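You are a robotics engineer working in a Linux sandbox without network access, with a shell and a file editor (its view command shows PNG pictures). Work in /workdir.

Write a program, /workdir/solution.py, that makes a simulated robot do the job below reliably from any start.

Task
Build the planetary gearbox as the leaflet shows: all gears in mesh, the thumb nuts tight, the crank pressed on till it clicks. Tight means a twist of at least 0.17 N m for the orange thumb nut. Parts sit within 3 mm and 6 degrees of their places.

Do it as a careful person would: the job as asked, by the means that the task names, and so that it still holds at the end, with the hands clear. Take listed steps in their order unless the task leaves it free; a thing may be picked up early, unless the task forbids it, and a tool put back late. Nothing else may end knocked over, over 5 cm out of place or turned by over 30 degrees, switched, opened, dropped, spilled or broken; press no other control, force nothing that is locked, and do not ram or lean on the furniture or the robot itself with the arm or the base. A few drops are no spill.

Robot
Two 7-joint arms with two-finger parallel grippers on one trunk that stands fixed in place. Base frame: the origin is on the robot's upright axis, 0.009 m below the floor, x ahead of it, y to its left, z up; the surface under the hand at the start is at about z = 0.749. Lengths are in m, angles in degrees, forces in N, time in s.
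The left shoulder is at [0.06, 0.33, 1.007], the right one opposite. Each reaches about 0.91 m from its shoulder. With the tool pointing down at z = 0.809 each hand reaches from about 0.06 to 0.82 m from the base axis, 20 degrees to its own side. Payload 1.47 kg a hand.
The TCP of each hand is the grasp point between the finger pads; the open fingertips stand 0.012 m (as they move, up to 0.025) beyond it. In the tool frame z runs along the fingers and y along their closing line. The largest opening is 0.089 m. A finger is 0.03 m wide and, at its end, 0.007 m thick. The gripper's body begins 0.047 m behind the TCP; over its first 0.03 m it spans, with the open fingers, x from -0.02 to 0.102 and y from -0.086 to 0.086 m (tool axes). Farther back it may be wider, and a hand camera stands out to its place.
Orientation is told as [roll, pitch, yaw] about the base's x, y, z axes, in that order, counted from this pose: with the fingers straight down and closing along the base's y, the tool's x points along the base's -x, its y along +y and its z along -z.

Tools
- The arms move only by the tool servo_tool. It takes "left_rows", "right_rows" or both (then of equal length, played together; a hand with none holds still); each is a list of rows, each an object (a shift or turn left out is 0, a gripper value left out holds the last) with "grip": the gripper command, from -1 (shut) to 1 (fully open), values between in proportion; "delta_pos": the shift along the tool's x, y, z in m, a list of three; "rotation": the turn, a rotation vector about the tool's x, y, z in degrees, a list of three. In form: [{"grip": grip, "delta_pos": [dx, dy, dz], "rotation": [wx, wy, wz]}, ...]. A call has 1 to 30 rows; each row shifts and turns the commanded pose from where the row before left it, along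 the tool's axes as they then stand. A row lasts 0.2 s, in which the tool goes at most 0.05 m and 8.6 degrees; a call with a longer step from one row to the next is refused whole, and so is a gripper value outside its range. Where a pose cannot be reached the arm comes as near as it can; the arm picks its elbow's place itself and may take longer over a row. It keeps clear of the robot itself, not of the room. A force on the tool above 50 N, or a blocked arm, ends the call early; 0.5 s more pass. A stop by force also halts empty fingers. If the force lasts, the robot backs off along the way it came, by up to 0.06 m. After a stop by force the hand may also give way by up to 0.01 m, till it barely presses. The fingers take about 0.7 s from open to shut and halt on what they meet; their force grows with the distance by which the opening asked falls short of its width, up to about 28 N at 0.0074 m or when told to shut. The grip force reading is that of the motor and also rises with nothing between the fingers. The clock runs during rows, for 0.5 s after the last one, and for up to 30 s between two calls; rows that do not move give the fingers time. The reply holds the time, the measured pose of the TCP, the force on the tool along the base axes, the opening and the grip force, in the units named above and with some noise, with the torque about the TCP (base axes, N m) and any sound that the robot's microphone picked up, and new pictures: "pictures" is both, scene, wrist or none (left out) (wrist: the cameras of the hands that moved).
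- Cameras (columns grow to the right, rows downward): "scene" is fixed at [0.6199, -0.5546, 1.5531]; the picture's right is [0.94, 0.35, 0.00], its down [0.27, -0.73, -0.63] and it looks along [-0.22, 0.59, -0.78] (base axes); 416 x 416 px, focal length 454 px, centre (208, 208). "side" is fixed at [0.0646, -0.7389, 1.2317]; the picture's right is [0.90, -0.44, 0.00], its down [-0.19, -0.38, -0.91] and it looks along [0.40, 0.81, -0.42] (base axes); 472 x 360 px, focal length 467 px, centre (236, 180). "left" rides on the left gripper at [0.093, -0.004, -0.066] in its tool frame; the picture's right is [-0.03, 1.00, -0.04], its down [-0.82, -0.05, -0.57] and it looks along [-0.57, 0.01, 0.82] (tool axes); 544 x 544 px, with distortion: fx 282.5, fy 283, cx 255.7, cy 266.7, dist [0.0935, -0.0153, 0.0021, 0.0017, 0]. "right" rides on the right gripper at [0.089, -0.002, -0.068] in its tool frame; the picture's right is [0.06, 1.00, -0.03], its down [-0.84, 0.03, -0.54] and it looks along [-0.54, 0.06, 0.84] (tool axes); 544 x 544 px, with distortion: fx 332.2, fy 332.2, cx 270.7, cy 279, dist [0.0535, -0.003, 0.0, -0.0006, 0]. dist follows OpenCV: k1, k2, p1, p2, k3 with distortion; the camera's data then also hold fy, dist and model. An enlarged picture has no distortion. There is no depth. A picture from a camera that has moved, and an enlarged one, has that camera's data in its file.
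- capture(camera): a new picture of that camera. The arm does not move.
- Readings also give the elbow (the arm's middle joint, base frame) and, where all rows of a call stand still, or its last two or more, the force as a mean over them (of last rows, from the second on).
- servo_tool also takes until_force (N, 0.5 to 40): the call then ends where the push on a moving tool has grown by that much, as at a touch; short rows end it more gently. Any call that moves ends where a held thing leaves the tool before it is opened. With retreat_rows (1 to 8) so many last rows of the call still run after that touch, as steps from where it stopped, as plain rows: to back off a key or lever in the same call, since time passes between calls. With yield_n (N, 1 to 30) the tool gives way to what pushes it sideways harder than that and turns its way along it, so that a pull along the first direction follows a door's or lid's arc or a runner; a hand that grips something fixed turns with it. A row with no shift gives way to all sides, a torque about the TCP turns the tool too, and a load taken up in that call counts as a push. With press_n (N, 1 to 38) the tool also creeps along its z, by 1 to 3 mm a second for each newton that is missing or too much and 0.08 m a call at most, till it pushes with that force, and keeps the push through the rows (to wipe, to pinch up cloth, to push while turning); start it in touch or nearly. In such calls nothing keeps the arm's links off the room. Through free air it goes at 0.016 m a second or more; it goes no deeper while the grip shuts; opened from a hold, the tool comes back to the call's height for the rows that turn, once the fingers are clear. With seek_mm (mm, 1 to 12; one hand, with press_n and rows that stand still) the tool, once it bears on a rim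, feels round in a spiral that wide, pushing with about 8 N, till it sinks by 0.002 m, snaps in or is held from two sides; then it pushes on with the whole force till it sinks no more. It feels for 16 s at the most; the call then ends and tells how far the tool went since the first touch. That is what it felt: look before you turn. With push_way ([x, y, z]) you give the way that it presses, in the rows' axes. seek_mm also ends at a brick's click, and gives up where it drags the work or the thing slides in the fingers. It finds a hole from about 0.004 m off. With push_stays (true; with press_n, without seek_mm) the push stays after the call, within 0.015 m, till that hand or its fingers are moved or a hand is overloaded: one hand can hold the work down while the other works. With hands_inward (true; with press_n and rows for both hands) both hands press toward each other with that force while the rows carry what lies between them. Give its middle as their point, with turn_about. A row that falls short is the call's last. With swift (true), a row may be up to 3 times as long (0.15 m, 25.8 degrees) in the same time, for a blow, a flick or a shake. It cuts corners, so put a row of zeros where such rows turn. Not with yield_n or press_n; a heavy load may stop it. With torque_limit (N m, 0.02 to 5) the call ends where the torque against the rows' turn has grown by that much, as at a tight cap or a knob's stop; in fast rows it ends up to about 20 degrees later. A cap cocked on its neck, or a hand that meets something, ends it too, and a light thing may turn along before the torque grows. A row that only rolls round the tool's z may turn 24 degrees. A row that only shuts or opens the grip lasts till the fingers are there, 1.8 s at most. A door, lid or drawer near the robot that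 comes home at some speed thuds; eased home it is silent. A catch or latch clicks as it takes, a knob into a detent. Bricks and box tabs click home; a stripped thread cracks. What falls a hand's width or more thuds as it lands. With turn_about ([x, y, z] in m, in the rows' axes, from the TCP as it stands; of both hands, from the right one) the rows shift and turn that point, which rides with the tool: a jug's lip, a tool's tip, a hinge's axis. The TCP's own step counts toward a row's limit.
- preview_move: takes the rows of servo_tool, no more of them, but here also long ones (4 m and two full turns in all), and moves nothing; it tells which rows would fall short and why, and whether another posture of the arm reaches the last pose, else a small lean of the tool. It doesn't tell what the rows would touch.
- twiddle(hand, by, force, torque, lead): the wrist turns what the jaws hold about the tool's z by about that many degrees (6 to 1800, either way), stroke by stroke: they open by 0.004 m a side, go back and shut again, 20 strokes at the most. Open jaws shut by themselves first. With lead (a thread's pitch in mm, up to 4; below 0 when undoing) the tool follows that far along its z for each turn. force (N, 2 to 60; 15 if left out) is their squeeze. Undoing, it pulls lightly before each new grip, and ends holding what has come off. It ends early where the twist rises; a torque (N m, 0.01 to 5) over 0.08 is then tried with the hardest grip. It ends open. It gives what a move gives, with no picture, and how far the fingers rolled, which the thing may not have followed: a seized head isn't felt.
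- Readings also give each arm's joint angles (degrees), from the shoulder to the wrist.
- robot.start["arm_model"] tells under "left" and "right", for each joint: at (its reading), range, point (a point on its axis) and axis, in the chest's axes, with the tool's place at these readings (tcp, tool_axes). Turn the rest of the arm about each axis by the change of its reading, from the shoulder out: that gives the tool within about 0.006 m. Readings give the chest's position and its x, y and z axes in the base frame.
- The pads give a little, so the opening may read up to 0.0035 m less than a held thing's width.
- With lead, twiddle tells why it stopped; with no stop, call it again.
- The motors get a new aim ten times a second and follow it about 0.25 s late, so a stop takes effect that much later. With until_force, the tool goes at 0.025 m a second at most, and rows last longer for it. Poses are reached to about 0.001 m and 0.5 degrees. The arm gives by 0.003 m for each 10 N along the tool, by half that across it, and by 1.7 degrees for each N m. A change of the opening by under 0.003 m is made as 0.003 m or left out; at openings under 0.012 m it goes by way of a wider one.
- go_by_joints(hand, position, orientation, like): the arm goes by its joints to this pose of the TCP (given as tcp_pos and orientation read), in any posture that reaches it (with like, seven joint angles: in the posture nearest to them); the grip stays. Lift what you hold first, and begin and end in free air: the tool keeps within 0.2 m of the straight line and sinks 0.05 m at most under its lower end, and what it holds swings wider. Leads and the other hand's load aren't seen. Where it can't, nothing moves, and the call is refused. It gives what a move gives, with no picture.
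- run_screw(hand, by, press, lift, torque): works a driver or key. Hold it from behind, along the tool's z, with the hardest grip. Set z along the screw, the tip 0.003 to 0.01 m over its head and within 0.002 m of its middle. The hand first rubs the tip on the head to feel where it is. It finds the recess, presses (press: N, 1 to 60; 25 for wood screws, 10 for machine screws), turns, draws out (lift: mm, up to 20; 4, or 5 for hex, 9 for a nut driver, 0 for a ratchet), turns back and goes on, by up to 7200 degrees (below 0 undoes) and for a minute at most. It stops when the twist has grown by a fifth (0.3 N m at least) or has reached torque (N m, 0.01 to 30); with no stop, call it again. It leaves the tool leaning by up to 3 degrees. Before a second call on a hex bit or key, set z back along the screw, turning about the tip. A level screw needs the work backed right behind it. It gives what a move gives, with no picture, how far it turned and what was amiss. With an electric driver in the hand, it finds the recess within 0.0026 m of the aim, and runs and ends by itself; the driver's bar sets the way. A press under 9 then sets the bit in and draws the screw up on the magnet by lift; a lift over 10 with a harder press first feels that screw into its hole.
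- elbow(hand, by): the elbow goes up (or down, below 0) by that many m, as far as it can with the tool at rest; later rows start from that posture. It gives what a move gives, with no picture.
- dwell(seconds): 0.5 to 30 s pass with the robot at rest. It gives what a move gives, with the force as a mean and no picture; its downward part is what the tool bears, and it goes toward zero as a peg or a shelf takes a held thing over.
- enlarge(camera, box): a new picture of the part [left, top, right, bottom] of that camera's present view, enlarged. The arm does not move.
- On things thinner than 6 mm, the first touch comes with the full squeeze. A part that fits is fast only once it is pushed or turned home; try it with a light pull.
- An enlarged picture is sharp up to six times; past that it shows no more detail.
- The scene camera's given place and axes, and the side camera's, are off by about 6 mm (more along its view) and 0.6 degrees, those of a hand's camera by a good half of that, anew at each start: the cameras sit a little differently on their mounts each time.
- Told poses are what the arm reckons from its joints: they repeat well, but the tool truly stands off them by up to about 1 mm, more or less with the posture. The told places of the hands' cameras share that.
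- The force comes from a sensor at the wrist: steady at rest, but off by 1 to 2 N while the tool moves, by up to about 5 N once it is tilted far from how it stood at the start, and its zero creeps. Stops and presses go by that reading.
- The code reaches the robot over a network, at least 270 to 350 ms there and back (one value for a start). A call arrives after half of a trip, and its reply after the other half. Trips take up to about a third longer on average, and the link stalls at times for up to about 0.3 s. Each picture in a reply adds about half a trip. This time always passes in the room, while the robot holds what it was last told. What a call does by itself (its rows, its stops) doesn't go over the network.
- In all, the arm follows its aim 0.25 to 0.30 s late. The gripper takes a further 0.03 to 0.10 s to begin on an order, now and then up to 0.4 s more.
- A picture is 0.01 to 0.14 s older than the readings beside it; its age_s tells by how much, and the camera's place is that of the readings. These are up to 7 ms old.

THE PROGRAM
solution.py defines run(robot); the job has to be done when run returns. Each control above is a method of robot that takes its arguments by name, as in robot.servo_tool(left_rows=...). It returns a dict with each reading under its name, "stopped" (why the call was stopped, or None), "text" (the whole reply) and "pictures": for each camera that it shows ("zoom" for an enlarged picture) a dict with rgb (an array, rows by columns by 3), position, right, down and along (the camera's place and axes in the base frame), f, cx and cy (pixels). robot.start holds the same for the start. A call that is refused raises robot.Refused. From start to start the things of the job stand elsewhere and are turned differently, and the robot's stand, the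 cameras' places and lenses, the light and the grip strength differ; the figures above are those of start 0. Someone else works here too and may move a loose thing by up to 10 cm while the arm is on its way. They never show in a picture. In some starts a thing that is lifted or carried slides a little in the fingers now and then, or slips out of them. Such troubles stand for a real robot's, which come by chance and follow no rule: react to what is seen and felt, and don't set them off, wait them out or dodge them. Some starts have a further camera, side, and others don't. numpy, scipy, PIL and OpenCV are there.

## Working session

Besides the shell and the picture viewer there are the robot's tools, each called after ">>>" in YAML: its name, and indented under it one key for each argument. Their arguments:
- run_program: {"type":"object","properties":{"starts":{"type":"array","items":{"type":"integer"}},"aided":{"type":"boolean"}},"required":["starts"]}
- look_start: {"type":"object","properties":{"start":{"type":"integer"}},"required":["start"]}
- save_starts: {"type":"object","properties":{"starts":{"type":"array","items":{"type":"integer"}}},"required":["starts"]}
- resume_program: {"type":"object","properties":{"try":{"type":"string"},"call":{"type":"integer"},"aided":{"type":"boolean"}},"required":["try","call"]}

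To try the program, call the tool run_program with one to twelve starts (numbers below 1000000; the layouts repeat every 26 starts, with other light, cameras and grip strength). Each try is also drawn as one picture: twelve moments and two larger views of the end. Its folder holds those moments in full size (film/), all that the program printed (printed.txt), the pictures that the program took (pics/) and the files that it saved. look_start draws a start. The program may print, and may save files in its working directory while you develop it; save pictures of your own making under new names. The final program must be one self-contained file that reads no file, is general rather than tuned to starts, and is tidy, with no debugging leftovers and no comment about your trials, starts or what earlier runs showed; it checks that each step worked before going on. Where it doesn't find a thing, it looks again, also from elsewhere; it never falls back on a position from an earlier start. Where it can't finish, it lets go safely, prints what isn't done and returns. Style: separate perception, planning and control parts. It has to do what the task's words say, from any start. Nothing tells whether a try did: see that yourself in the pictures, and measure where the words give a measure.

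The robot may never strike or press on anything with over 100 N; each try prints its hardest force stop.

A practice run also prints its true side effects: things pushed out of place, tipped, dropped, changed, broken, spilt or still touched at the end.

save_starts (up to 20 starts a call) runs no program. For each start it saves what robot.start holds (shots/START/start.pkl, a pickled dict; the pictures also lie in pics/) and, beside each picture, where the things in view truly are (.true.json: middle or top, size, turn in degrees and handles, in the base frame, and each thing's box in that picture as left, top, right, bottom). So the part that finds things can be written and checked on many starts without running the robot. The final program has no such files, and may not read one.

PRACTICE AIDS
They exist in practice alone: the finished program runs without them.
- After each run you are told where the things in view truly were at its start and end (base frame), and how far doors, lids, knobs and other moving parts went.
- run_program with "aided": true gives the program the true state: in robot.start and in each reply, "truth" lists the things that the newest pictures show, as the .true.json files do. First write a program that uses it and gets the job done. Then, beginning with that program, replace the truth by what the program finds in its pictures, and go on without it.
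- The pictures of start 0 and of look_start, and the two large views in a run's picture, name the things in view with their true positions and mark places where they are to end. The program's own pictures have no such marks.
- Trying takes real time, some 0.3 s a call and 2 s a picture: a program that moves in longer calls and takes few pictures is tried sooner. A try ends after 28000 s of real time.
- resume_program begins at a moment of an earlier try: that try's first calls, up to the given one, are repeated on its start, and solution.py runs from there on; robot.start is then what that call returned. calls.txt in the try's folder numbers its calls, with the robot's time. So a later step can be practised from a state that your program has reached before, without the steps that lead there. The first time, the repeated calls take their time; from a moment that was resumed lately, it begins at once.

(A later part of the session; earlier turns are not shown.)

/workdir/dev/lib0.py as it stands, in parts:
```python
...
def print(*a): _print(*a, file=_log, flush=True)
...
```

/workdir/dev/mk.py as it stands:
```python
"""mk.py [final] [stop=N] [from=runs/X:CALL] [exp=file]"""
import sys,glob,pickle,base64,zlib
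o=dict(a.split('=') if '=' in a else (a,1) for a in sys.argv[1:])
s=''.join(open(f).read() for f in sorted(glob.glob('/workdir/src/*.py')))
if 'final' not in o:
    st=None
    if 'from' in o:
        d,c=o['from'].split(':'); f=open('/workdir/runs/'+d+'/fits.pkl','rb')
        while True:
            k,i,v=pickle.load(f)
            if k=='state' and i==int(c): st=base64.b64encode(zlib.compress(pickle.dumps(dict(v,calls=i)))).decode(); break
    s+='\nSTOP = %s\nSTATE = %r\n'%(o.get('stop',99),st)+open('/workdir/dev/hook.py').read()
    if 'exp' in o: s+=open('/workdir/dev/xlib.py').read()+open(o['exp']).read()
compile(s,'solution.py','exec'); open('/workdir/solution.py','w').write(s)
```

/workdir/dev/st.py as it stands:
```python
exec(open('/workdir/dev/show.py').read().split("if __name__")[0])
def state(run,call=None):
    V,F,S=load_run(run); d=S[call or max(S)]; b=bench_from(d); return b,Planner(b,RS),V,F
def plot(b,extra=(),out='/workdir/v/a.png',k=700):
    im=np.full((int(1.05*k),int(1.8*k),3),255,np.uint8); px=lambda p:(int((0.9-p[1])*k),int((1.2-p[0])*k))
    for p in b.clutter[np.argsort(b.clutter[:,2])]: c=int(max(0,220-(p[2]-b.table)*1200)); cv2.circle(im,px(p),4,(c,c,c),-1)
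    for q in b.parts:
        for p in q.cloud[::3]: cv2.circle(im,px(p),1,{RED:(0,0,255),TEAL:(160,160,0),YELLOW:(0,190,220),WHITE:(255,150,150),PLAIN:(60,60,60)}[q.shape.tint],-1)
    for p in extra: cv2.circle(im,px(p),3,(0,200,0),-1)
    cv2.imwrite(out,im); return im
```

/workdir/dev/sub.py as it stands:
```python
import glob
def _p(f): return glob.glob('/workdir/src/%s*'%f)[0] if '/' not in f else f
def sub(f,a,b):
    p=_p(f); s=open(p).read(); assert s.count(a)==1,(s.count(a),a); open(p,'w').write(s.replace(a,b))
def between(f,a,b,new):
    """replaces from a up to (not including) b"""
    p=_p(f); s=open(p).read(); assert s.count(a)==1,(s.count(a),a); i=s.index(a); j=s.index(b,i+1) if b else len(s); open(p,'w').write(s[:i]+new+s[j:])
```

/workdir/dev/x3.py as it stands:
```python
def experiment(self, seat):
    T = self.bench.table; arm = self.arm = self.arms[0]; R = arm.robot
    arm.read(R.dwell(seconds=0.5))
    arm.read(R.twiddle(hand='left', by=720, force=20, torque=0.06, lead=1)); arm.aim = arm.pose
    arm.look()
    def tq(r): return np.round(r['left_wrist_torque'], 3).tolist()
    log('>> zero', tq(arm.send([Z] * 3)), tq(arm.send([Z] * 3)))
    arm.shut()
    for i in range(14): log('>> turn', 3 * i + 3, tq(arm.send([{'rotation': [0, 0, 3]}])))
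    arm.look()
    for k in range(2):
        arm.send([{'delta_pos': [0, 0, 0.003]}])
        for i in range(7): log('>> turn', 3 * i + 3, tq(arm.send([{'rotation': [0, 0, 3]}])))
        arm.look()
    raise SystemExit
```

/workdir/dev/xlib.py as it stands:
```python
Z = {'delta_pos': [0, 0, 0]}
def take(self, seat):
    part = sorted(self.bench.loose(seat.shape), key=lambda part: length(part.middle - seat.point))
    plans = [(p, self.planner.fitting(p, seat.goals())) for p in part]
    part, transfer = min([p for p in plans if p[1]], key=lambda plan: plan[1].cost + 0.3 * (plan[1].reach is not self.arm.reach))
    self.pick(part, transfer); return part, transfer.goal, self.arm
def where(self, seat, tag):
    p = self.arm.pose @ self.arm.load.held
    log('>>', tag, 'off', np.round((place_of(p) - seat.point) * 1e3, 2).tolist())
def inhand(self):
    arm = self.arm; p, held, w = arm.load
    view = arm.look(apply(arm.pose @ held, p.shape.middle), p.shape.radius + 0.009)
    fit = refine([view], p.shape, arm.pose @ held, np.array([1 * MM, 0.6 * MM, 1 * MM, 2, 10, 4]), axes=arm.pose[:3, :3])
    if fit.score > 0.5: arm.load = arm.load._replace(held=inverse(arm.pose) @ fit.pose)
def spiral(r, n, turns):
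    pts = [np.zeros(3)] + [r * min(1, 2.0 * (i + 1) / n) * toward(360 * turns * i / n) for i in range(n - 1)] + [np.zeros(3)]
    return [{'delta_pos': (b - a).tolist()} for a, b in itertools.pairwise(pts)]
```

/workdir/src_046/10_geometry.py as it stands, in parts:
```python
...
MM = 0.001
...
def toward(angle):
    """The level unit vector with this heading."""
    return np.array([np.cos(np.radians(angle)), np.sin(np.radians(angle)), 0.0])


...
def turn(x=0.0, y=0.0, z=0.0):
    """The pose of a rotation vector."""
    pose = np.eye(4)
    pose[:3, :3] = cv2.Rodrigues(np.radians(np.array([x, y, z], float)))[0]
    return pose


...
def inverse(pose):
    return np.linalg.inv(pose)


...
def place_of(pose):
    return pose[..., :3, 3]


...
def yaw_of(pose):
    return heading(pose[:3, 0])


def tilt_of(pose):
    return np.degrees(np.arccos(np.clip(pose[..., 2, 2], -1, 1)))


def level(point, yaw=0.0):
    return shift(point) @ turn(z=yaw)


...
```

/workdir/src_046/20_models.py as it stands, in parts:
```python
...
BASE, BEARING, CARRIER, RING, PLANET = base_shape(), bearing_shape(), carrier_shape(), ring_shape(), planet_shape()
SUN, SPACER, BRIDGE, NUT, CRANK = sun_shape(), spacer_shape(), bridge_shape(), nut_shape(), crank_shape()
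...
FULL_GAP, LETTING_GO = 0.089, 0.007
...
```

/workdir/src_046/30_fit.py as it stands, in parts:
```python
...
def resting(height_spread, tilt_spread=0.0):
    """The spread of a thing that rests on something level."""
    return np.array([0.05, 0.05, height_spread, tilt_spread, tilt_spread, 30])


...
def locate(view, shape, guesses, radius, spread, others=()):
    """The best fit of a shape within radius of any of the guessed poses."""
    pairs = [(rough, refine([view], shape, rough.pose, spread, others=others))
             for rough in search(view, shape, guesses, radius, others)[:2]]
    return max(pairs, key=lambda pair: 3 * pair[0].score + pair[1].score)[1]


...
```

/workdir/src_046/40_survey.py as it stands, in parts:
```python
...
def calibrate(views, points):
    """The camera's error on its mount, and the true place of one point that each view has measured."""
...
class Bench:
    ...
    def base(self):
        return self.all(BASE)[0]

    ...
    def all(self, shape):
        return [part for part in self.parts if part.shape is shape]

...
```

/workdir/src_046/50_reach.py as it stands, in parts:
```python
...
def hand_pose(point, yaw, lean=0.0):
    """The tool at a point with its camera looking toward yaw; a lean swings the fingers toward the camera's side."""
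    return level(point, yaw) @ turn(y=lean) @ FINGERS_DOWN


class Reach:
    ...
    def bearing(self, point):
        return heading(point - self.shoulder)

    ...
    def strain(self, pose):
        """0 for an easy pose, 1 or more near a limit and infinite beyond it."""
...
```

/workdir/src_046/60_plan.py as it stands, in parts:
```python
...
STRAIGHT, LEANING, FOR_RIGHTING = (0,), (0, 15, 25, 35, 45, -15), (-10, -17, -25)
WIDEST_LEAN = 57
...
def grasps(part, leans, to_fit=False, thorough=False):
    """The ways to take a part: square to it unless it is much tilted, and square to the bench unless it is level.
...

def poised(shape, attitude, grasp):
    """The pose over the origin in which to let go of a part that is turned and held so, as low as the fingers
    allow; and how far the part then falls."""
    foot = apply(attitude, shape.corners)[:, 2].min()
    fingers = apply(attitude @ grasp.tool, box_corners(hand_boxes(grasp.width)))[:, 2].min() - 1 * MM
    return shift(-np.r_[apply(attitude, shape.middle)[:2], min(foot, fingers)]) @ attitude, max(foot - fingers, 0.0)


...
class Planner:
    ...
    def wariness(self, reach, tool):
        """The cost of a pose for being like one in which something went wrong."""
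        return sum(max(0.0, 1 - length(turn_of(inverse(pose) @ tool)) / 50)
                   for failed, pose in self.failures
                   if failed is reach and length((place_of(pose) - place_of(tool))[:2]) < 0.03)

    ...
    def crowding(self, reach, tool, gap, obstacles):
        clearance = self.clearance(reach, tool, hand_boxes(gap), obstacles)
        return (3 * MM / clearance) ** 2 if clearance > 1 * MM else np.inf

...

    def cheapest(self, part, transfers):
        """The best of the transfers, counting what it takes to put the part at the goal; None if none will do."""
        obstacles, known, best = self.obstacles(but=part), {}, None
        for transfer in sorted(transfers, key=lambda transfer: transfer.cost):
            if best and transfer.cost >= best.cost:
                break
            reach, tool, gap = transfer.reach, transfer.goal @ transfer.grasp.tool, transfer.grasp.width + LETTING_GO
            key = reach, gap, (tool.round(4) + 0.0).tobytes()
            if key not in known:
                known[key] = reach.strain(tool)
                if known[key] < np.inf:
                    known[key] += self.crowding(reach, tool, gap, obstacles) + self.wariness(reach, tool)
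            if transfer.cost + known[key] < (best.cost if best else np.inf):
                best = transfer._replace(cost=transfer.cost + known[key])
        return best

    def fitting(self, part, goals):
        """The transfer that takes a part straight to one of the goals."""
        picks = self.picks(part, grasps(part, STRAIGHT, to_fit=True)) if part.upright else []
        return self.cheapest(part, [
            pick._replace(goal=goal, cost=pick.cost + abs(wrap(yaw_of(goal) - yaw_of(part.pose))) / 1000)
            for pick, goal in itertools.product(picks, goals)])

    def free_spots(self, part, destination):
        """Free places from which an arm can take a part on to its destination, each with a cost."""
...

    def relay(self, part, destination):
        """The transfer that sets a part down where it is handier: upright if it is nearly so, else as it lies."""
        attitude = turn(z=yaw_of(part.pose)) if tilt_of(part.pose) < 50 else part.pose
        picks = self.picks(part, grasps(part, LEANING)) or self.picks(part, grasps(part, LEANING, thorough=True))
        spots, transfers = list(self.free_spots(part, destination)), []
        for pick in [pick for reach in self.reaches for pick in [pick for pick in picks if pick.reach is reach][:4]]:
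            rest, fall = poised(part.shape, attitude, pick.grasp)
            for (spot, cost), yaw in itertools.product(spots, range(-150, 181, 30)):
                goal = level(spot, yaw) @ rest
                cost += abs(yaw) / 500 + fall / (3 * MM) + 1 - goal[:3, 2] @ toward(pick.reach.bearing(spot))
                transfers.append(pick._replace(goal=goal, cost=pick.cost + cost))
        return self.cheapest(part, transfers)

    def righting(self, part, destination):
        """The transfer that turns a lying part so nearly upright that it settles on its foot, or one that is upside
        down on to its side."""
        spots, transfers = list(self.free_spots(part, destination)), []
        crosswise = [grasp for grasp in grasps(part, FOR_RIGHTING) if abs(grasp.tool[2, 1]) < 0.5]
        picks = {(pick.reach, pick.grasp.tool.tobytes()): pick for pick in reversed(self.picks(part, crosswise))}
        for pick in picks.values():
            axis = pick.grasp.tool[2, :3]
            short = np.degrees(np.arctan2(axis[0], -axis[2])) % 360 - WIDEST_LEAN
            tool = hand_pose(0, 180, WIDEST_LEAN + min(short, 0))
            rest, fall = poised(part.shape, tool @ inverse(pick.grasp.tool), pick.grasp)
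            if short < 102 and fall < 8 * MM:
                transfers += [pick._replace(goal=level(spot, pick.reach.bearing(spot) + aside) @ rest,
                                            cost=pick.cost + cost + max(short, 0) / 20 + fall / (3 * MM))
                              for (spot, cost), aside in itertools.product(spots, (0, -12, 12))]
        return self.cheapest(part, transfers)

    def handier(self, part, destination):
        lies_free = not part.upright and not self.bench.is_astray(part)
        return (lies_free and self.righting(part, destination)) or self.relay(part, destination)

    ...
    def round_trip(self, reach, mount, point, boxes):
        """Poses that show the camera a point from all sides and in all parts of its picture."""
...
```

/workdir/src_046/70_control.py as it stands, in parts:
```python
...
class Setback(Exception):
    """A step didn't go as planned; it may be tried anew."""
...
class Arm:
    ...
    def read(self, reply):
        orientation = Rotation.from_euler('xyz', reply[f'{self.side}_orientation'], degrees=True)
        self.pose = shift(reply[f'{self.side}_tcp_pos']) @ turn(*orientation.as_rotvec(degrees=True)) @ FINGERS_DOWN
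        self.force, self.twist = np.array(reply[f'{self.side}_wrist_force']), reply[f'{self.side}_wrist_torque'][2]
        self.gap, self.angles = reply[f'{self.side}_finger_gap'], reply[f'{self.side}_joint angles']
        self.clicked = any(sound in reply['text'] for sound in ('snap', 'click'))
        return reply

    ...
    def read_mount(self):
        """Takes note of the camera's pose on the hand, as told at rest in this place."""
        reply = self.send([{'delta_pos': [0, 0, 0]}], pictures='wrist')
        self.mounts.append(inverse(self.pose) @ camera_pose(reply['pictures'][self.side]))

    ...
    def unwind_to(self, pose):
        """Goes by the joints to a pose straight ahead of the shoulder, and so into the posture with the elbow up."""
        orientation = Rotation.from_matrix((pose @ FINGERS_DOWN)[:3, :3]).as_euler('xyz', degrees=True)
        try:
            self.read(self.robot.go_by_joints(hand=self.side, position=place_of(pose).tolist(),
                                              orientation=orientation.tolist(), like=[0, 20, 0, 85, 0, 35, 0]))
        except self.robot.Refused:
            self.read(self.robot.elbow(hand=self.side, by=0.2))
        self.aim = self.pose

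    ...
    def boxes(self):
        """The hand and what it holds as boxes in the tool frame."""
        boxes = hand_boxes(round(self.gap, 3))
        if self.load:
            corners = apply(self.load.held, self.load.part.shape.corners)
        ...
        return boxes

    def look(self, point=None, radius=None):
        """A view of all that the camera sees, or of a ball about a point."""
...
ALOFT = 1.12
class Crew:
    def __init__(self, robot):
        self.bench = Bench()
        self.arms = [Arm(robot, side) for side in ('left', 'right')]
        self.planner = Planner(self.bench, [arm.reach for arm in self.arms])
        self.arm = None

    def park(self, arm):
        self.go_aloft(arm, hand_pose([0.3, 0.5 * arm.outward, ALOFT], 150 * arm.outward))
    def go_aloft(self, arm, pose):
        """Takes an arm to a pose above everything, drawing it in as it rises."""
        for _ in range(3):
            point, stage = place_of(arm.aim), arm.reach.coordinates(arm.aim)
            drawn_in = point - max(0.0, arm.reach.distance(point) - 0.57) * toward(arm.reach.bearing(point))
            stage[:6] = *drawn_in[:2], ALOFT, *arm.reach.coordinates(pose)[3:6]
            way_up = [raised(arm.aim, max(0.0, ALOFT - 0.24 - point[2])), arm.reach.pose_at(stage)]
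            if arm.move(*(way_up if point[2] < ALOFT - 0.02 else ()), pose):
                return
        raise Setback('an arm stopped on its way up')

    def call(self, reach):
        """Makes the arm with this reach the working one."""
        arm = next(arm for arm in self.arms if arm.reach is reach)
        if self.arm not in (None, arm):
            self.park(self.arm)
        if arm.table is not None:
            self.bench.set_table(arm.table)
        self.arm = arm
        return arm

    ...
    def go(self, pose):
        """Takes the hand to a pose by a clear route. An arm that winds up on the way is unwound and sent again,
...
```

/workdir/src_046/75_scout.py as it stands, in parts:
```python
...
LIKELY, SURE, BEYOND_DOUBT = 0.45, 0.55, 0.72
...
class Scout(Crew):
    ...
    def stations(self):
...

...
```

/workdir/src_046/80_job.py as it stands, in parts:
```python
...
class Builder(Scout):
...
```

View /workdir/v/a.png

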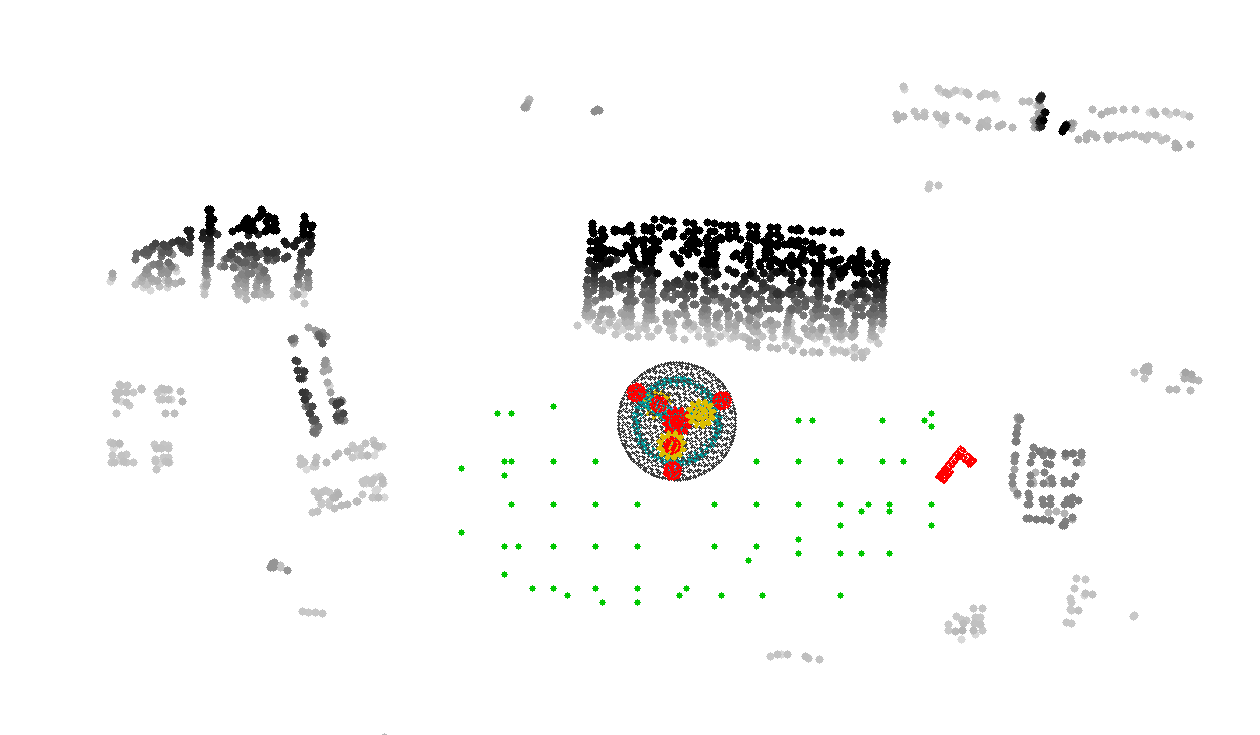

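```bash
cd /workdir && cat > /tmp/e.py <<'E'
exec(open('/workdir/dev/sub.py').read())
sub('60','''def poised(shape, attitude, grasp):''','''def shortfall(grasp):
    """How far from upright a part that is held so stays when the hand leans all it can."""
    return np.degrees(np.arctan2(grasp.tool[2, 0], -grasp.tool[2, 2])) % 360 - WIDEST_LEAN


def righting_grasps(part):
    return [grasp for grasp in grasps(part, FOR_RIGHTING) if abs(grasp.tool[2, 1]) < 0.5 and shortfall(grasp) < 102]


def poised(shape, attitude, grasp):''')
between('60','    def cheapest(self, part, transfers):','    def fitting(','''    def hindrance(self, pose, options, obstacles):
        """What it takes to get at a part in this pose with one of some grasps."""
        return min([3 * bool(options)] + [
            reach.strain(pose @ grasp.tool) + self.crowding(reach, pose @ grasp.tool, grasp.width + 14 * MM, obstacles)
            for grasp, reach in itertools.product(options, self.reaches)])

    def cheapest(self, part, transfers, next_grasps=()):
        """The best of the transfers, counting what it takes to put the part at the goal and to take it up again with
        one of the next grasps; None if none will do."""
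        obstacles, known, best = self.obstacles(but=part), {}, None
        for transfer in sorted(transfers, key=lambda transfer: transfer.cost):
            if best and transfer.cost >= best.cost:
                break
            reach, tool, gap = transfer.reach, transfer.goal @ transfer.grasp.tool, transfer.grasp.width + LETTING_GO
            key = reach, gap, (tool.round(4) + 0.0).tobytes()
            if key not in known:
                known[key] = reach.strain(tool)
                if known[key] < np.inf:
                    known[key] += (self.crowding(reach, tool, gap, obstacles) + self.wariness(reach, tool)
                                   + self.hindrance(transfer.goal, next_grasps, obstacles))
            if transfer.cost + known[key] < (best.cost if best else np.inf):
                best = transfer._replace(cost=transfer.cost + known[key])
        return best

''')
between('60','    def relay(self, part, destination):','    def handier(','''    def relay(self, part, destination):
        """The transfer that sets a part down where it is handier: upright if it is nearly so, else as it lies and
        with room to stand it up."""
        attitude, next_grasps = turn(z=yaw_of(part.pose)), []
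        if tilt_of(part.pose) > 50:
            attitude, next_grasps = part.pose, sorted(righting_grasps(part), key=lambda grasp: grasp.cost)[:2]
        picks = self.picks(part, grasps(part, LEANING)) or self.picks(part, grasps(part, LEANING, thorough=True))
        spots, transfers = list(self.free_spots(part, destination)), []
        for pick in [pick for reach in self.reaches for pick in [pick for pick in picks if pick.reach is reach][:4]]:
            rest, fall = poised(part.shape, attitude, pick.grasp)
            for (spot, cost), yaw in itertools.product(spots, range(-150, 181, 30)):
                goal = level(spot, yaw) @ rest
                cost += abs(yaw) / 500 + fall / (3 * MM) + 1 - goal[:3, 2] @ toward(pick.reach.bearing(spot))
                transfers.append(pick._replace(goal=goal, cost=pick.cost + cost))
        return self.cheapest(part, transfers, next_grasps)

    def righting(self, part, destination):
        """The transfer that turns a lying part so nearly upright that it settles on its foot, or one that is upside
        down on to its side."""
        spots, transfers = list(self.free_spots(part, destination)), []
        picks = self.picks(part, righting_grasps(part))
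        for pick in {(pick.reach, pick.grasp.tool.tobytes()): pick for pick in reversed(picks)}.values():
            short = shortfall(pick.grasp)
            tool = hand_pose(0, 180, WIDEST_LEAN + min(short, 0))
            rest, fall = poised(part.shape, tool @ inverse(pick.grasp.tool), pick.grasp)
            if fall < 8 * MM:
                transfers += [pick._replace(goal=level(spot, pick.reach.bearing(spot) + aside) @ rest,
                                            cost=pick.cost + cost + max(short, 0) / 20 + fall / (3 * MM))
                              for (spot, cost), aside in itertools.product(spots, (0, -12, 12))]
        return self.cheapest(part, transfers)

''')
sub('70','''        self.arm = None

    def park''','''        self.arm = self.arms[0]

    def park''')
sub('70','''        """Takes an arm to a pose above everything, drawing it in as it rises."""''','''        """Takes an arm to a pose above everything, drawing it in as it rises. One that gets stuck is unwound."""''')
sub('70','''                return
        raise Setback('an arm stopped on its way up')''','''                return
            if arm.height > ALOFT - 0.1:
                arm.unwind_to(pose)
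        raise Setback('an arm stopped on its way up')''')
sub('70','''        if self.arm not in (None, arm):''','''        if self.arm is not arm:''')
sub('70','''        """Goes by the joints to a pose straight ahead of the shoulder, and so into the posture with the elbow up."""''','''        """Goes to a pose by the joints, into the posture with the elbow up."""''')
E
python3 /tmp/e.py; cat > /tmp/a.py <<'E'
exec(open('/workdir/dev/st.py').read())
import time
np.set_printoptions(precision=3,suppress=True,linewidth=200)
b,P,V,F=state('046_start34')
c=b.all(CRANK)[0]
dest=b.base.middle+[0,0,.04]
t=time.time(); T=P.relay(c,dest); print(time.time()-t, place_of(T.goal), yaw_of(T.goal), T.cost); c.pose=T.goal
T=P.righting(c,dest); print(T and (T.cost, place_of(T.goal), tilt_of(T.goal)))
E
python3 /tmp/a.py; grep -h -c "SHIFT_PART" runs/04[356]*/log.txt | tr '\n' ' '
```

```text
3.159266233444214 [ 0.427 -0.305  0.756] 51.96252488965672 1.474828488517919
(np.float64(2.567991352527027), array([ 0.591, -0.436,  0.75 ]), np.float64(22.424861525154878))
2 4 5 2 4 4 3 4 3 10 3 3 1 1 2 10 1 0 1 2 2 2 21 5 1 1 2 4 6 3 0 3 3 3 
```

```bash
cd /workdir && grep -E "SHIFT_PART|SETBACK" runs/043_start36/log.txt | cut -c1-170; echo; grep -E "SHIFT_PART|SETBACK" runs/045_start39/log.txt | cut -c1-170;  echo; grep -E "SHIFT_PART|SETBACK" runs/046_start49/log.txt | cut -c1-170; cat src/40_survey.py
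```

```text
139/199 SHIFT_PART gearbox base(674.7 140.1 -0.0 y28.9 t0.0) T(L c0.3 open22 goal(646.5 150.3 -0.0 y28.9 t0.0))
273/403 SHIFT_PART bearing(821.0 26.4 -0.0 y-11.8 t0.0) T(L c3.7 open36 goal(720.0 300.0 0.0 y-11.8 t0.0))
376/573 SHIFT_PART planet gear(778.2 422.3 0.0 y-3.2 t0.0) T(L c2.1 open54 goal(720.0 420.0 0.0 y-3.2 t0.0))
444/693 SHIFT_PART spacer(769.5 -184.4 0.0 y-6.0 t0.0) T(R c2.1 open29 goal(540.0 -90.0 0.0 y-6.0 t0.0))
475/760 SHIFT_PART spacer(859.9 -178.0 0.0 y2.0 t0.0) T(R c2.9 open29 goal(540.0 -90.0 0.0 y2.0 t0.0))
523/857 SHIFT_PART bearing(608.8 -198.1 0.0 y11.6 t0.0) T(R c2.0 open36 goal(570.0 -70.0 0.0 y11.6 t0.0))
618/1068 SHIFT_PART thumb nut(832.2 -44.1 -0.0 y25.2 t0.0) T(R c3.2 open38 goal(600.0 -60.0 0.0 y25.2 t0.0))
679/1214 SHIFT_PART thumb nut(587.2 -235.7 -0.0 y7.3 t0.0) T(R c1.8 open38 goal(560.0 -60.0 0.0 y7.3 t0.0))
743/1367 SHIFT_PART crank(805.3 -145.8 10.2 y61.9 t90.0) T(R c2.9 open70 goal(596.6 -83.0 10.2 y121.9 t90.0))
754/1396 SHIFT_PART crank(596.8 -82.6 10.2 y121.9 t90.0) T(R c2.5 open70 goal(601.7 -79.0 3.9 y113.0 t23.0))

371/582 SHIFT_PART planet gear(891.0 -188.1 0.0 y3.0 t0.0) T(R c3.6 open32 goal(690.0 -210.0 0.0 y3.0 t0.0))
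546/922 SETBACK the bearing is not between the fingers as planned
552/930 SHIFT_PART bearing(448.9 457.1 11.3 y13.9 t82.4) T(L c2.7 open36 goal(588.2 419.7 5.4 y99.4 t30.6))
559/948 SETBACK the bearing is not between the fingers as planned
571/963 SHIFT_PART bearing(535.6 225.9 -4.0 y-0.7 t0.0) T(L c2.5 open36 goal(540.0 230.0 0.0 y-0.7 t0.0))
667/1161 SHIFT_PART thumb nut(768.7 18.0 -0.0 y11.9 t0.0) T(L c2.7 open38 goal(700.0 170.0 0.0 y11.9 t0.0))
734/1308 SHIFT_PART thumb nut(842.3 -239.5 -0.0 y14.1 t0.0) T(R c2.8 open38 goal(720.0 -240.0 0.0 y14.1 t0.0))
852/1542 SHIFT_PART crank(816.3 -146.5 10.1 y37.7 t89.9) T(R c3.3 open28 goal(697.5 -199.6 10.0 y97.7 t89.9))
863/1569 SHIFT_PART crank(697.6 -199.4 13.3 y97.6 t90.0) T(R c4.3 open70 goal(707.3 -198.8 6.8 y99.8 t23.0))
867/1577 SETBACK the arm stopped on its way
867/1577 SHIFT_PART crank(699.5 -199.9 15.5 y98.9 t87.2) T(R c1.5 open28 goal(697.9 -199.6 14.2 y98.9 t87.2))
877/1597 SHIFT_PART crank(697.7 -198.8 14.2 y98.7 t87.2) T(R c1.5 open28 goal(697.8 -199.5 14.1 y98.7 t87.2))
883/1607 SETBACK the crank is not between the fingers as planned
887/1610 SHIFT_PART crank(696.4 -200.5 11.3 y98.1 t89.7) T(R c4.7 open70 goal(707.3 -198.8 5.0 y100.1 t23.3))

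363/537 SHIFT_PART planet gear(679.3 -160.3 -0.0 y22.0 t0.0) T(R c2.2 open54 goal(410.0 240.0 0.0 y22.0 t0.0))
396/605 SHIFT_PART sun gear(775.6 -83.2 0.0 y14.1 t0.0) T(R c2.8 open54 goal(440.0 300.0 0.0 y44.1 t0.0))
464/738 SHIFT_PART spacer(740.0 -176.9 0.0 y10.1 t0.0) T(R c2.3 open29 goal(450.0 -80.0 0.0 y10.1 t0.0))
473/759 SETBACK the spacer has left the fingers
484/776 SHIFT_PART spacer(622.4 -35.5 7.5 y100.3 t89.3) T(R c3.9 open29 goal(408.3 297.0 2.9 y149.7 t22.3))
678/1183 SHIFT_PART thumb nut(533.9 -266.0 -0.0 y-0.5 t0.0) T(R c1.9 open38 goal(450.0 -60.0 0.0 y-0.5 t0.0))
741/1320 SHIFT_PART crank(648.1 46.6 10.1 y26.7 t89.8) T(L c4.7 open70 goal(452.8 -68.1 6.8 y43.2 t23.2))
# ----------------------------------------------------------------------------------------------------------------
# Perception: the bench as a whole
# ----------------------------------------------------------------------------------------------------------------

BENCH_LOW, BENCH_HIGH = np.array([0.12, -0.86, 0.70]), np.array([1.14, 0.86, 1.08])
CELL = 1.5 * MM
CONTRAST = {RED: 0.08, TEAL: 0.12, YELLOW: 0.15, WHITE: 0.2}

Patch = namedtuple('Patch', 'tint middle radius')


def cover(view, things):
    """The pixels that the things cover."""
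    mask = np.zeros(view.rgb.shape[:2], np.uint8)
    for thing in things:
        for solid in thing.shape.solids:
            pixels = np.clip(view.project(apply(thing.pose, solid.corners)), -5000, 5000)
            cv2.fillConvexPoly(mask, cv2.convexHull(pixels.astype(np.int32)), 1)
    return mask


def hand_mask(view):
    return cv2.dilate(cover(view, [view.hand]), np.ones((25, 25))) > 0


def stereo_points(first, second):
    """Points on whatever has a pattern, from two views that were taken side by side."""
    left, right = (first, second) if first.local(second.eye)[0] > 0 else (second, first)
    baseline = right.eye - left.eye
    down = unit(np.cross(left.camera[:3, 2], baseline))
    axes = np.c_[unit(baseline), down, np.cross(unit(baseline), down)]
    lens = np.array([[left.focal, 0, left.centre[0]], [0, left.focal, left.centre[1]], [0, 0, 1]])
    greys, masks, margin = [], [], 128
    for view in (left, right):
        warp = lens @ axes.T @ view.camera[:3, :3] @ inverse(lens)
        grey = cv2.warpPerspective(np.sqrt(255 * view.rgb.mean(axis=2)), warp, tuple(view.size),
                                   borderMode=cv2.BORDER_REPLICATE)
        greys.append(np.pad(grey.round().astype(np.uint8), ((0, 0), (margin, 0))))
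        masks.append(hand_mask(view))
    matcher = cv2.StereoSGBM_create(0, margin, 7, P1=300, P2=1500, disp12MaxDiff=1, preFilterCap=31,
                                    uniquenessRatio=20, speckleWindowSize=300, speckleRange=1)
    disparity = matcher.compute(*greys)[:, margin:] / 16
    rows, columns = np.indices(disparity.shape, dtype=np.float32)
    sources = (columns - disparity).astype(np.float32)
    slopes = [cv2.Sobel(grey[:, margin:], cv2.CV_32F, 1, 0) for grey in greys]
    mine, other = slopes[0], cv2.remap(slopes[1] * ~masks[1], sources, rows, cv2.INTER_LINEAR)
    likeness = 2 * cv2.blur(mine * other, (11, 11)) / (cv2.blur(mine ** 2 + other ** 2, (11, 11)) + 20)
    good = (disparity > 8) & (sources > 3) & (likeness > 0.85) & (np.abs(mine) > 16) & ~masks[0]
    local = np.c_[columns[good], rows[good], np.ones(good.sum())] @ inverse(lens).T
    points = left.eye + local * (left.focal * length(baseline) / disparity[good, None]) @ axes.T
    return points[np.all((points > BENCH_LOW) & (points < BENCH_HIGH), axis=1)]


def commonest_height(points):
    counts, edges = np.histogram(points[:, 2], np.arange(BENCH_LOW[2], BENCH_LOW[2] + 0.1, 2 * MM))
    return edges[np.convolve(counts, np.hanning(9), 'same').argmax()]


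class PlanView:
    """A view redrawn as seen from straight above the bench."""

    def __init__(self, view, table):
        xs, ys = (np.arange(BENCH_LOW[axis], BENCH_HIGH[axis], CELL) for axis in (0, 1))
        self.view = view
        self.points = np.stack(np.broadcast_arrays(xs[:, None], ys[None], table + 10 * MM), axis=-1)
        self.pixels = view.project(self.points).astype(np.float32)
        self.rgb = cv2.remap(view.rgb, self.pixels, None, cv2.INTER_LINEAR, borderMode=cv2.BORDER_REFLECT)

    def open_cells(self, known):
        """The cells that are in view and covered neither by the hand nor by one of the known things."""
        covered = cv2.dilate(cover(self.view, known), np.ones((9, 9))) | hand_mask(self.view)
        return cv2.remap(1 - covered, self.pixels, None, cv2.INTER_NEAREST)

    def dark_disc(self, radius, seen):
        """Where a disc of this radius is most evenly darker than what lies round it, if anywhere."""
        light = cv2.GaussianBlur(tint_strength(self.rgb, PLAIN), (0, 0), 1)
        light[seen == 0], votes = np.nan, 0.0
        for angle in range(0, 360, 10):
            inner, outer = (np.roll(light, -np.round(polar(radius + step, angle) / CELL).astype(int), (0, 1))
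                            for step in (-8 * MM, 14 * MM))
            votes = votes + np.nan_to_num(np.clip((outer - inner) / 0.3, -1, 1)) / 36
        votes = cv2.GaussianBlur(votes, (0, 0), 2)
        best = np.unravel_index(votes.argmax(), votes.shape)
        return [Patch(PLAIN, self.points[best], radius)] if votes[best] > 0.35 else []

    def tinted(self, tint, seen):
        """The patches that have clearly more of a tint than what lies round them."""
        strength = tint_strength(self.rgb, tint)
        offset = 3 if tint == WHITE else -1
        background = cv2.medianBlur(np.uint8(np.clip((strength - offset) * 90, 0, 255)), 71) / 90 + offset
        mask = seen & (strength - background > CONTRAST[tint])
        if tint == WHITE:
            mask &= tint_strength(self.rgb, PLAIN) - strength < 0.2
        mask = cv2.morphologyEx(mask, cv2.MORPH_CLOSE, np.ones((3, 3)))
        contours = cv2.findContours(mask, cv2.RETR_EXTERNAL, cv2.CHAIN_APPROX_SIMPLE)[0]
        circles = [cv2.minEnclosingCircle(contour) for contour in contours
                   if cv2.contourArea(cv2.convexHull(contour)) * CELL ** 2 > 40 * MM ** 2]
        return [Patch(tint, self.points[round(row), round(column)], radius * CELL)
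                for (column, row), radius in circles]

    def patches(self, tint, known):
        seen = self.open_cells(known)
        return self.dark_disc(BASE.footprint, seen) if tint == PLAIN else self.tinted(tint, seen)


def could_be(patch, shape):
    return patch.tint == shape.tint and 0.55 * shape.footprint < patch.radius < 2.2 * shape.radius


def identify(view, patch, shapes, floor, tumbled, others=()):
    """Which of the shapes suits a patch best, and its fit. A tumbled part may lie any way up; which way is told by
    its outline and by its having to rest on the floor."""
    options = []
    for shape in shapes:
        for tilt in (0, *(RESTS.get(shape, ()) if tumbled or shape is CRANK else ())):
            guesses = all_turns(shape, shift([*patch.middle[:2], floor]) @ lying(shape, tilt))
            radius = abs(patch.radius - shape.footprint) + 0.2 * shape.radius + 8 * MM
            fit = locate(view, shape, guesses, radius, resting(4 * MM, 5 if tilt else 0), others)
            afloat = max(abs(Part(shape, fit.pose).bottom - floor) - 2 * MM, 0) * tumbled
            options.append((fit.score - tilt_of(fit.pose) / 2000 - afloat / (25 * MM), shape, fit))
    return max(options, key=lambda option: option[0])[1:]


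def likely_places(views, shape, known, base):
    """Points over the base at which all views show a shape's tint where no known part accounts for it."""
    grid = np.mgrid[-0.11:0.11:2 * MM, -0.11:0.11:2 * MM, 2 * MM:0.11:2 * MM].reshape(3, -1).T
    grid, votes = place_of(base.pose) + grid[length(grid[:, :2]) < 0.11], 0.0
    for view in views:
        strength, explained = tint_strength(view.rgb, shape.tint), 0
        for part in sorted(known, key=lambda part: part.bottom):
            explained = np.where(cover(view, [part]), part.shape.tint == shape.tint, explained)
        fresh = strength > np.median(strength[cover(view, [base]) > 0]) + 2 * CONTRAST[shape.tint]
        fresh &= (cv2.dilate(np.uint8(explained), np.ones((7, 7))) == 0) & ~hand_mask(view)
        density = cv2.GaussianBlur(np.float32(fresh), (0, 0), 0.5 * shape.radius / view.pixel_size(base.middle))
        columns, rows = np.clip(view.project(grid).round().astype(int), 0, view.size - 1).T
        votes = votes + np.sqrt(density[rows, columns])
    for _ in range(3):
        best = grid[votes.argmax()]
        yield best
        votes[length(grid - best) < min(1.5 * shape.radius, 0.025)] = 0


def fit_freely(views, shape, guesses, others):
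    """The best fit to all views of a shape that may lie any way, starting from the guesses that suit each view."""
    spread, fits = np.array([0.02, 0.02, 0.02, 30, 30, 30]), []
    for view in views:
        for rough in search(view, shape, guesses, 0.3 * shape.radius + 3 * MM, others)[:4]:
            fits.append(refine(views, shape, rough.pose, spread, others=others, radius=4 * MM))
    fits.sort(key=lambda fit: -fit.score)
    return max((refine(views, shape, fit.pose, spread, others=others) for fit in fits[:3]), key=lambda fit: fit.score)


def calibrate(views, points):
    """The camera's error on its mount, and the true place of one point that each view has measured."""
    seen = np.array([view.local(point) for view, point in zip(views, points)])

    def misses(values):
        error = shift(values[:3] * MM) @ turn(*values[3:6])
        off = np.array([apply(inverse(view.camera @ error), values[6:] * MM) for view in views]) - seen
        in_depth = unit(seen) * (off * unit(seen)).sum(axis=1)[:, None]
        return np.r_[(off - 0.85 * in_depth).ravel() / (0.15 * MM), values[:3] / 5, values[3:6] / 0.5]

    values = least_squares(misses, np.r_[np.zeros(6), np.mean(points, axis=0) / MM]).x
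    values = least_squares(misses, values, loss='soft_l1').x
    return shift(values[:3] * MM) @ turn(*values[3:6]), values[6:] * MM, np.std(misses(values))


class Bench:
    """What is known of the bench: its height, the things of the kit, and points on everything else."""

    def __init__(self):
        self.table = None
        self.parts = []
        self.built = []
        self.clutter = np.empty((0, 3))
        self.extent = None
        self.last_seen = []

    @property
    def base(self):
        return self.all(BASE)[0]

    @property
    def landmark(self):
        """The part that shows best how the gearbox stands."""
        return (self.fitted(BRIDGE) + self.fitted(RING) + [self.base])[0]

    def all(self, shape):
        return [part for part in self.parts if part.shape is shape]

    def fitted(self, shape):
        return [part for part in self.built if part.shape is shape]

    def loose(self, shape=None):
        return [part for part in self.parts if not part.host and part.shape is not BASE and shape in (None, part.shape)]

    def missing(self):
        return [shape for shape, count in KIT.items() if len(self.all(shape)) < count]

    def near(self, point, radius, but=None):
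        return [part for part in self.parts
                if part is not but and length((part.middle - point)[:2]) < radius + part.shape.radius]

    def left_over(self):
        counts = {shape: count - len(self.fitted(shape)) for shape, count in KIT.items() if shape is not BASE}
        return ', '.join(f'{count} x {shape.name}' for shape, count in counts.items() if count)

    def is_astray(self, part):
        """Whether a loose part lies on the gearbox or leans on it."""
        return part is not self.base and length((part.cloud - self.base.middle)[:, :2]).min() < BASE.footprint - 2 * MM

    def margin(self, points):
        """How far points lie inside the area over which the kit was laid out."""
        return -(points[..., :2] @ self.extent[:, :2].T + self.extent[:, 2]).max(axis=-1)

    def is_screened(self, eye, point):
        """Whether the clutter stands at a point or between it and the eye."""
        return distance_to_segment(self.clutter, eye, point).min(initial=1) < 12 * MM

    def add(self, part):
        """Takes note of a part if its like is missing and no other is known in its place. Tells whether it did."""
        is_new = part.shape in self.missing() and all(
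            length(other.middle - part.middle) > 0.8 * min(part.shape.height, 15 * MM)
            for other in self.parts if other.shape.tint == part.shape.tint)
        if is_new:
            self.parts.append(part)
        return is_new

    def lay_down(self, part):
        """Takes it that a part lies on the bench, unless it is so high that another may be under it."""
        if part.bottom < self.table + 5 * MM:
            part.pose = raised(part.pose, self.table - part.bottom)

    def lose(self, part, point):
        """Takes note that a part has to be looked for. The base can't go far and is measured anew anyway."""
        if part is not self.base:
            self.parts.remove(part)
            self.last_seen.append(np.r_[point[:2], self.table])

    def settle(self, part, seat):
        """Takes note that a part is built in. It sits on its pin, so its place tells where its host now stands."""
        self.put(seat.host, shift((place_of(part.pose) - seat.point) * [1, 1, 0]) @ seat.host.pose)
        part.pose, part.host = level(seat.point, yaw_of(part.pose)), seat.host
        self.built.append(part)

    def put(self, part, pose):
        """Gives a part a new pose, and with it all that rides on it."""
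        for rider in self.parts:
            if rider.host is part:
                self.put(rider, pose @ inverse(part.pose) @ rider.pose)
        part.pose = pose

    def set_table(self, height):
        for part in self.parts:
            part.pose = raised(part.pose, height - self.table)
        self.table = height

    def take_stock(self, points):
        """Keeps the points that belong to no part as clutter, and the area over which the parts lie as safe ground."""
        clouds = np.vstack([part.cloud for part in self.parts])
        self.extent = ConvexHull(clouds[:, :2]).equations
        points = points[points[:, 2] > self.table + 15 * MM]
        points = points[cKDTree(clouds * [1, 1, 0.5]).query(points * [1, 1, 0.5])[0] > 22 * MM]
        crowd = cKDTree(points)
        tops = thinned(points, 10 * MM)
        tops = tops[crowd.query_ball_point(tops, 12 * MM, return_length=True) > 25]
        columns = np.vstack([tops - depth * UP for depth in np.arange(0, 0.35, 0.02)])
        self.clutter = thinned(columns[columns[:, 2] > self.table], 15 * MM)
```

```bash
cd /workdir && cat > /tmp/e.py <<'E'
exec(open('/workdir/dev/sub.py').read())
between('75','        for mark, tolerance in zip(itertools.cycle(marks)','        raise Setback(\'a camera could not be calibrated\')','''        for mark, tolerance in zip(itertools.cycle(marks), (1.3, 1.5, 1.8, 2.2, 3, 3)):
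            views, points = [], []
            for tool in self.planner.round_trip(arm.reach, arm.mount, mark.middle, arm.boxes()):
                with contextlib.suppress(Setback):
                    self.go(tool)
                    arm.read_mount()
                    view = arm.look(mark.middle, 0.03)
                    fit = locate(view, BEARING, [mark.pose], 16 * MM, resting(0.02))
                    if fit.score > SURE:
                        views.append(view)
                        points.append(place_of(fit.pose))
            if len(views) >= 6:
                error, place, scatter = calibrate(views, points)
                if scatter < tolerance:
                    arm.mount_error, arm.table = error, place[2]
                    return
''')
E
python3 /tmp/e.py
cat > dev/x_startup.py <<'E'
def _survey(self):
    for arm in self.arms: self.park(arm)
    js=[np.round(a.angles).astype(int).tolist() for a in self.arms]
    for arm, pose in self.stations():
        self.go_aloft(self.call(arm.reach), pose)
    self.park(self.arm)
    builtins.print('OK', _S['calls'], js)
    raise SystemExit
Builder.survey = _survey
E
python3 dev/mk.py exp=dev/x_startup.py
```

```text
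(no output)
```

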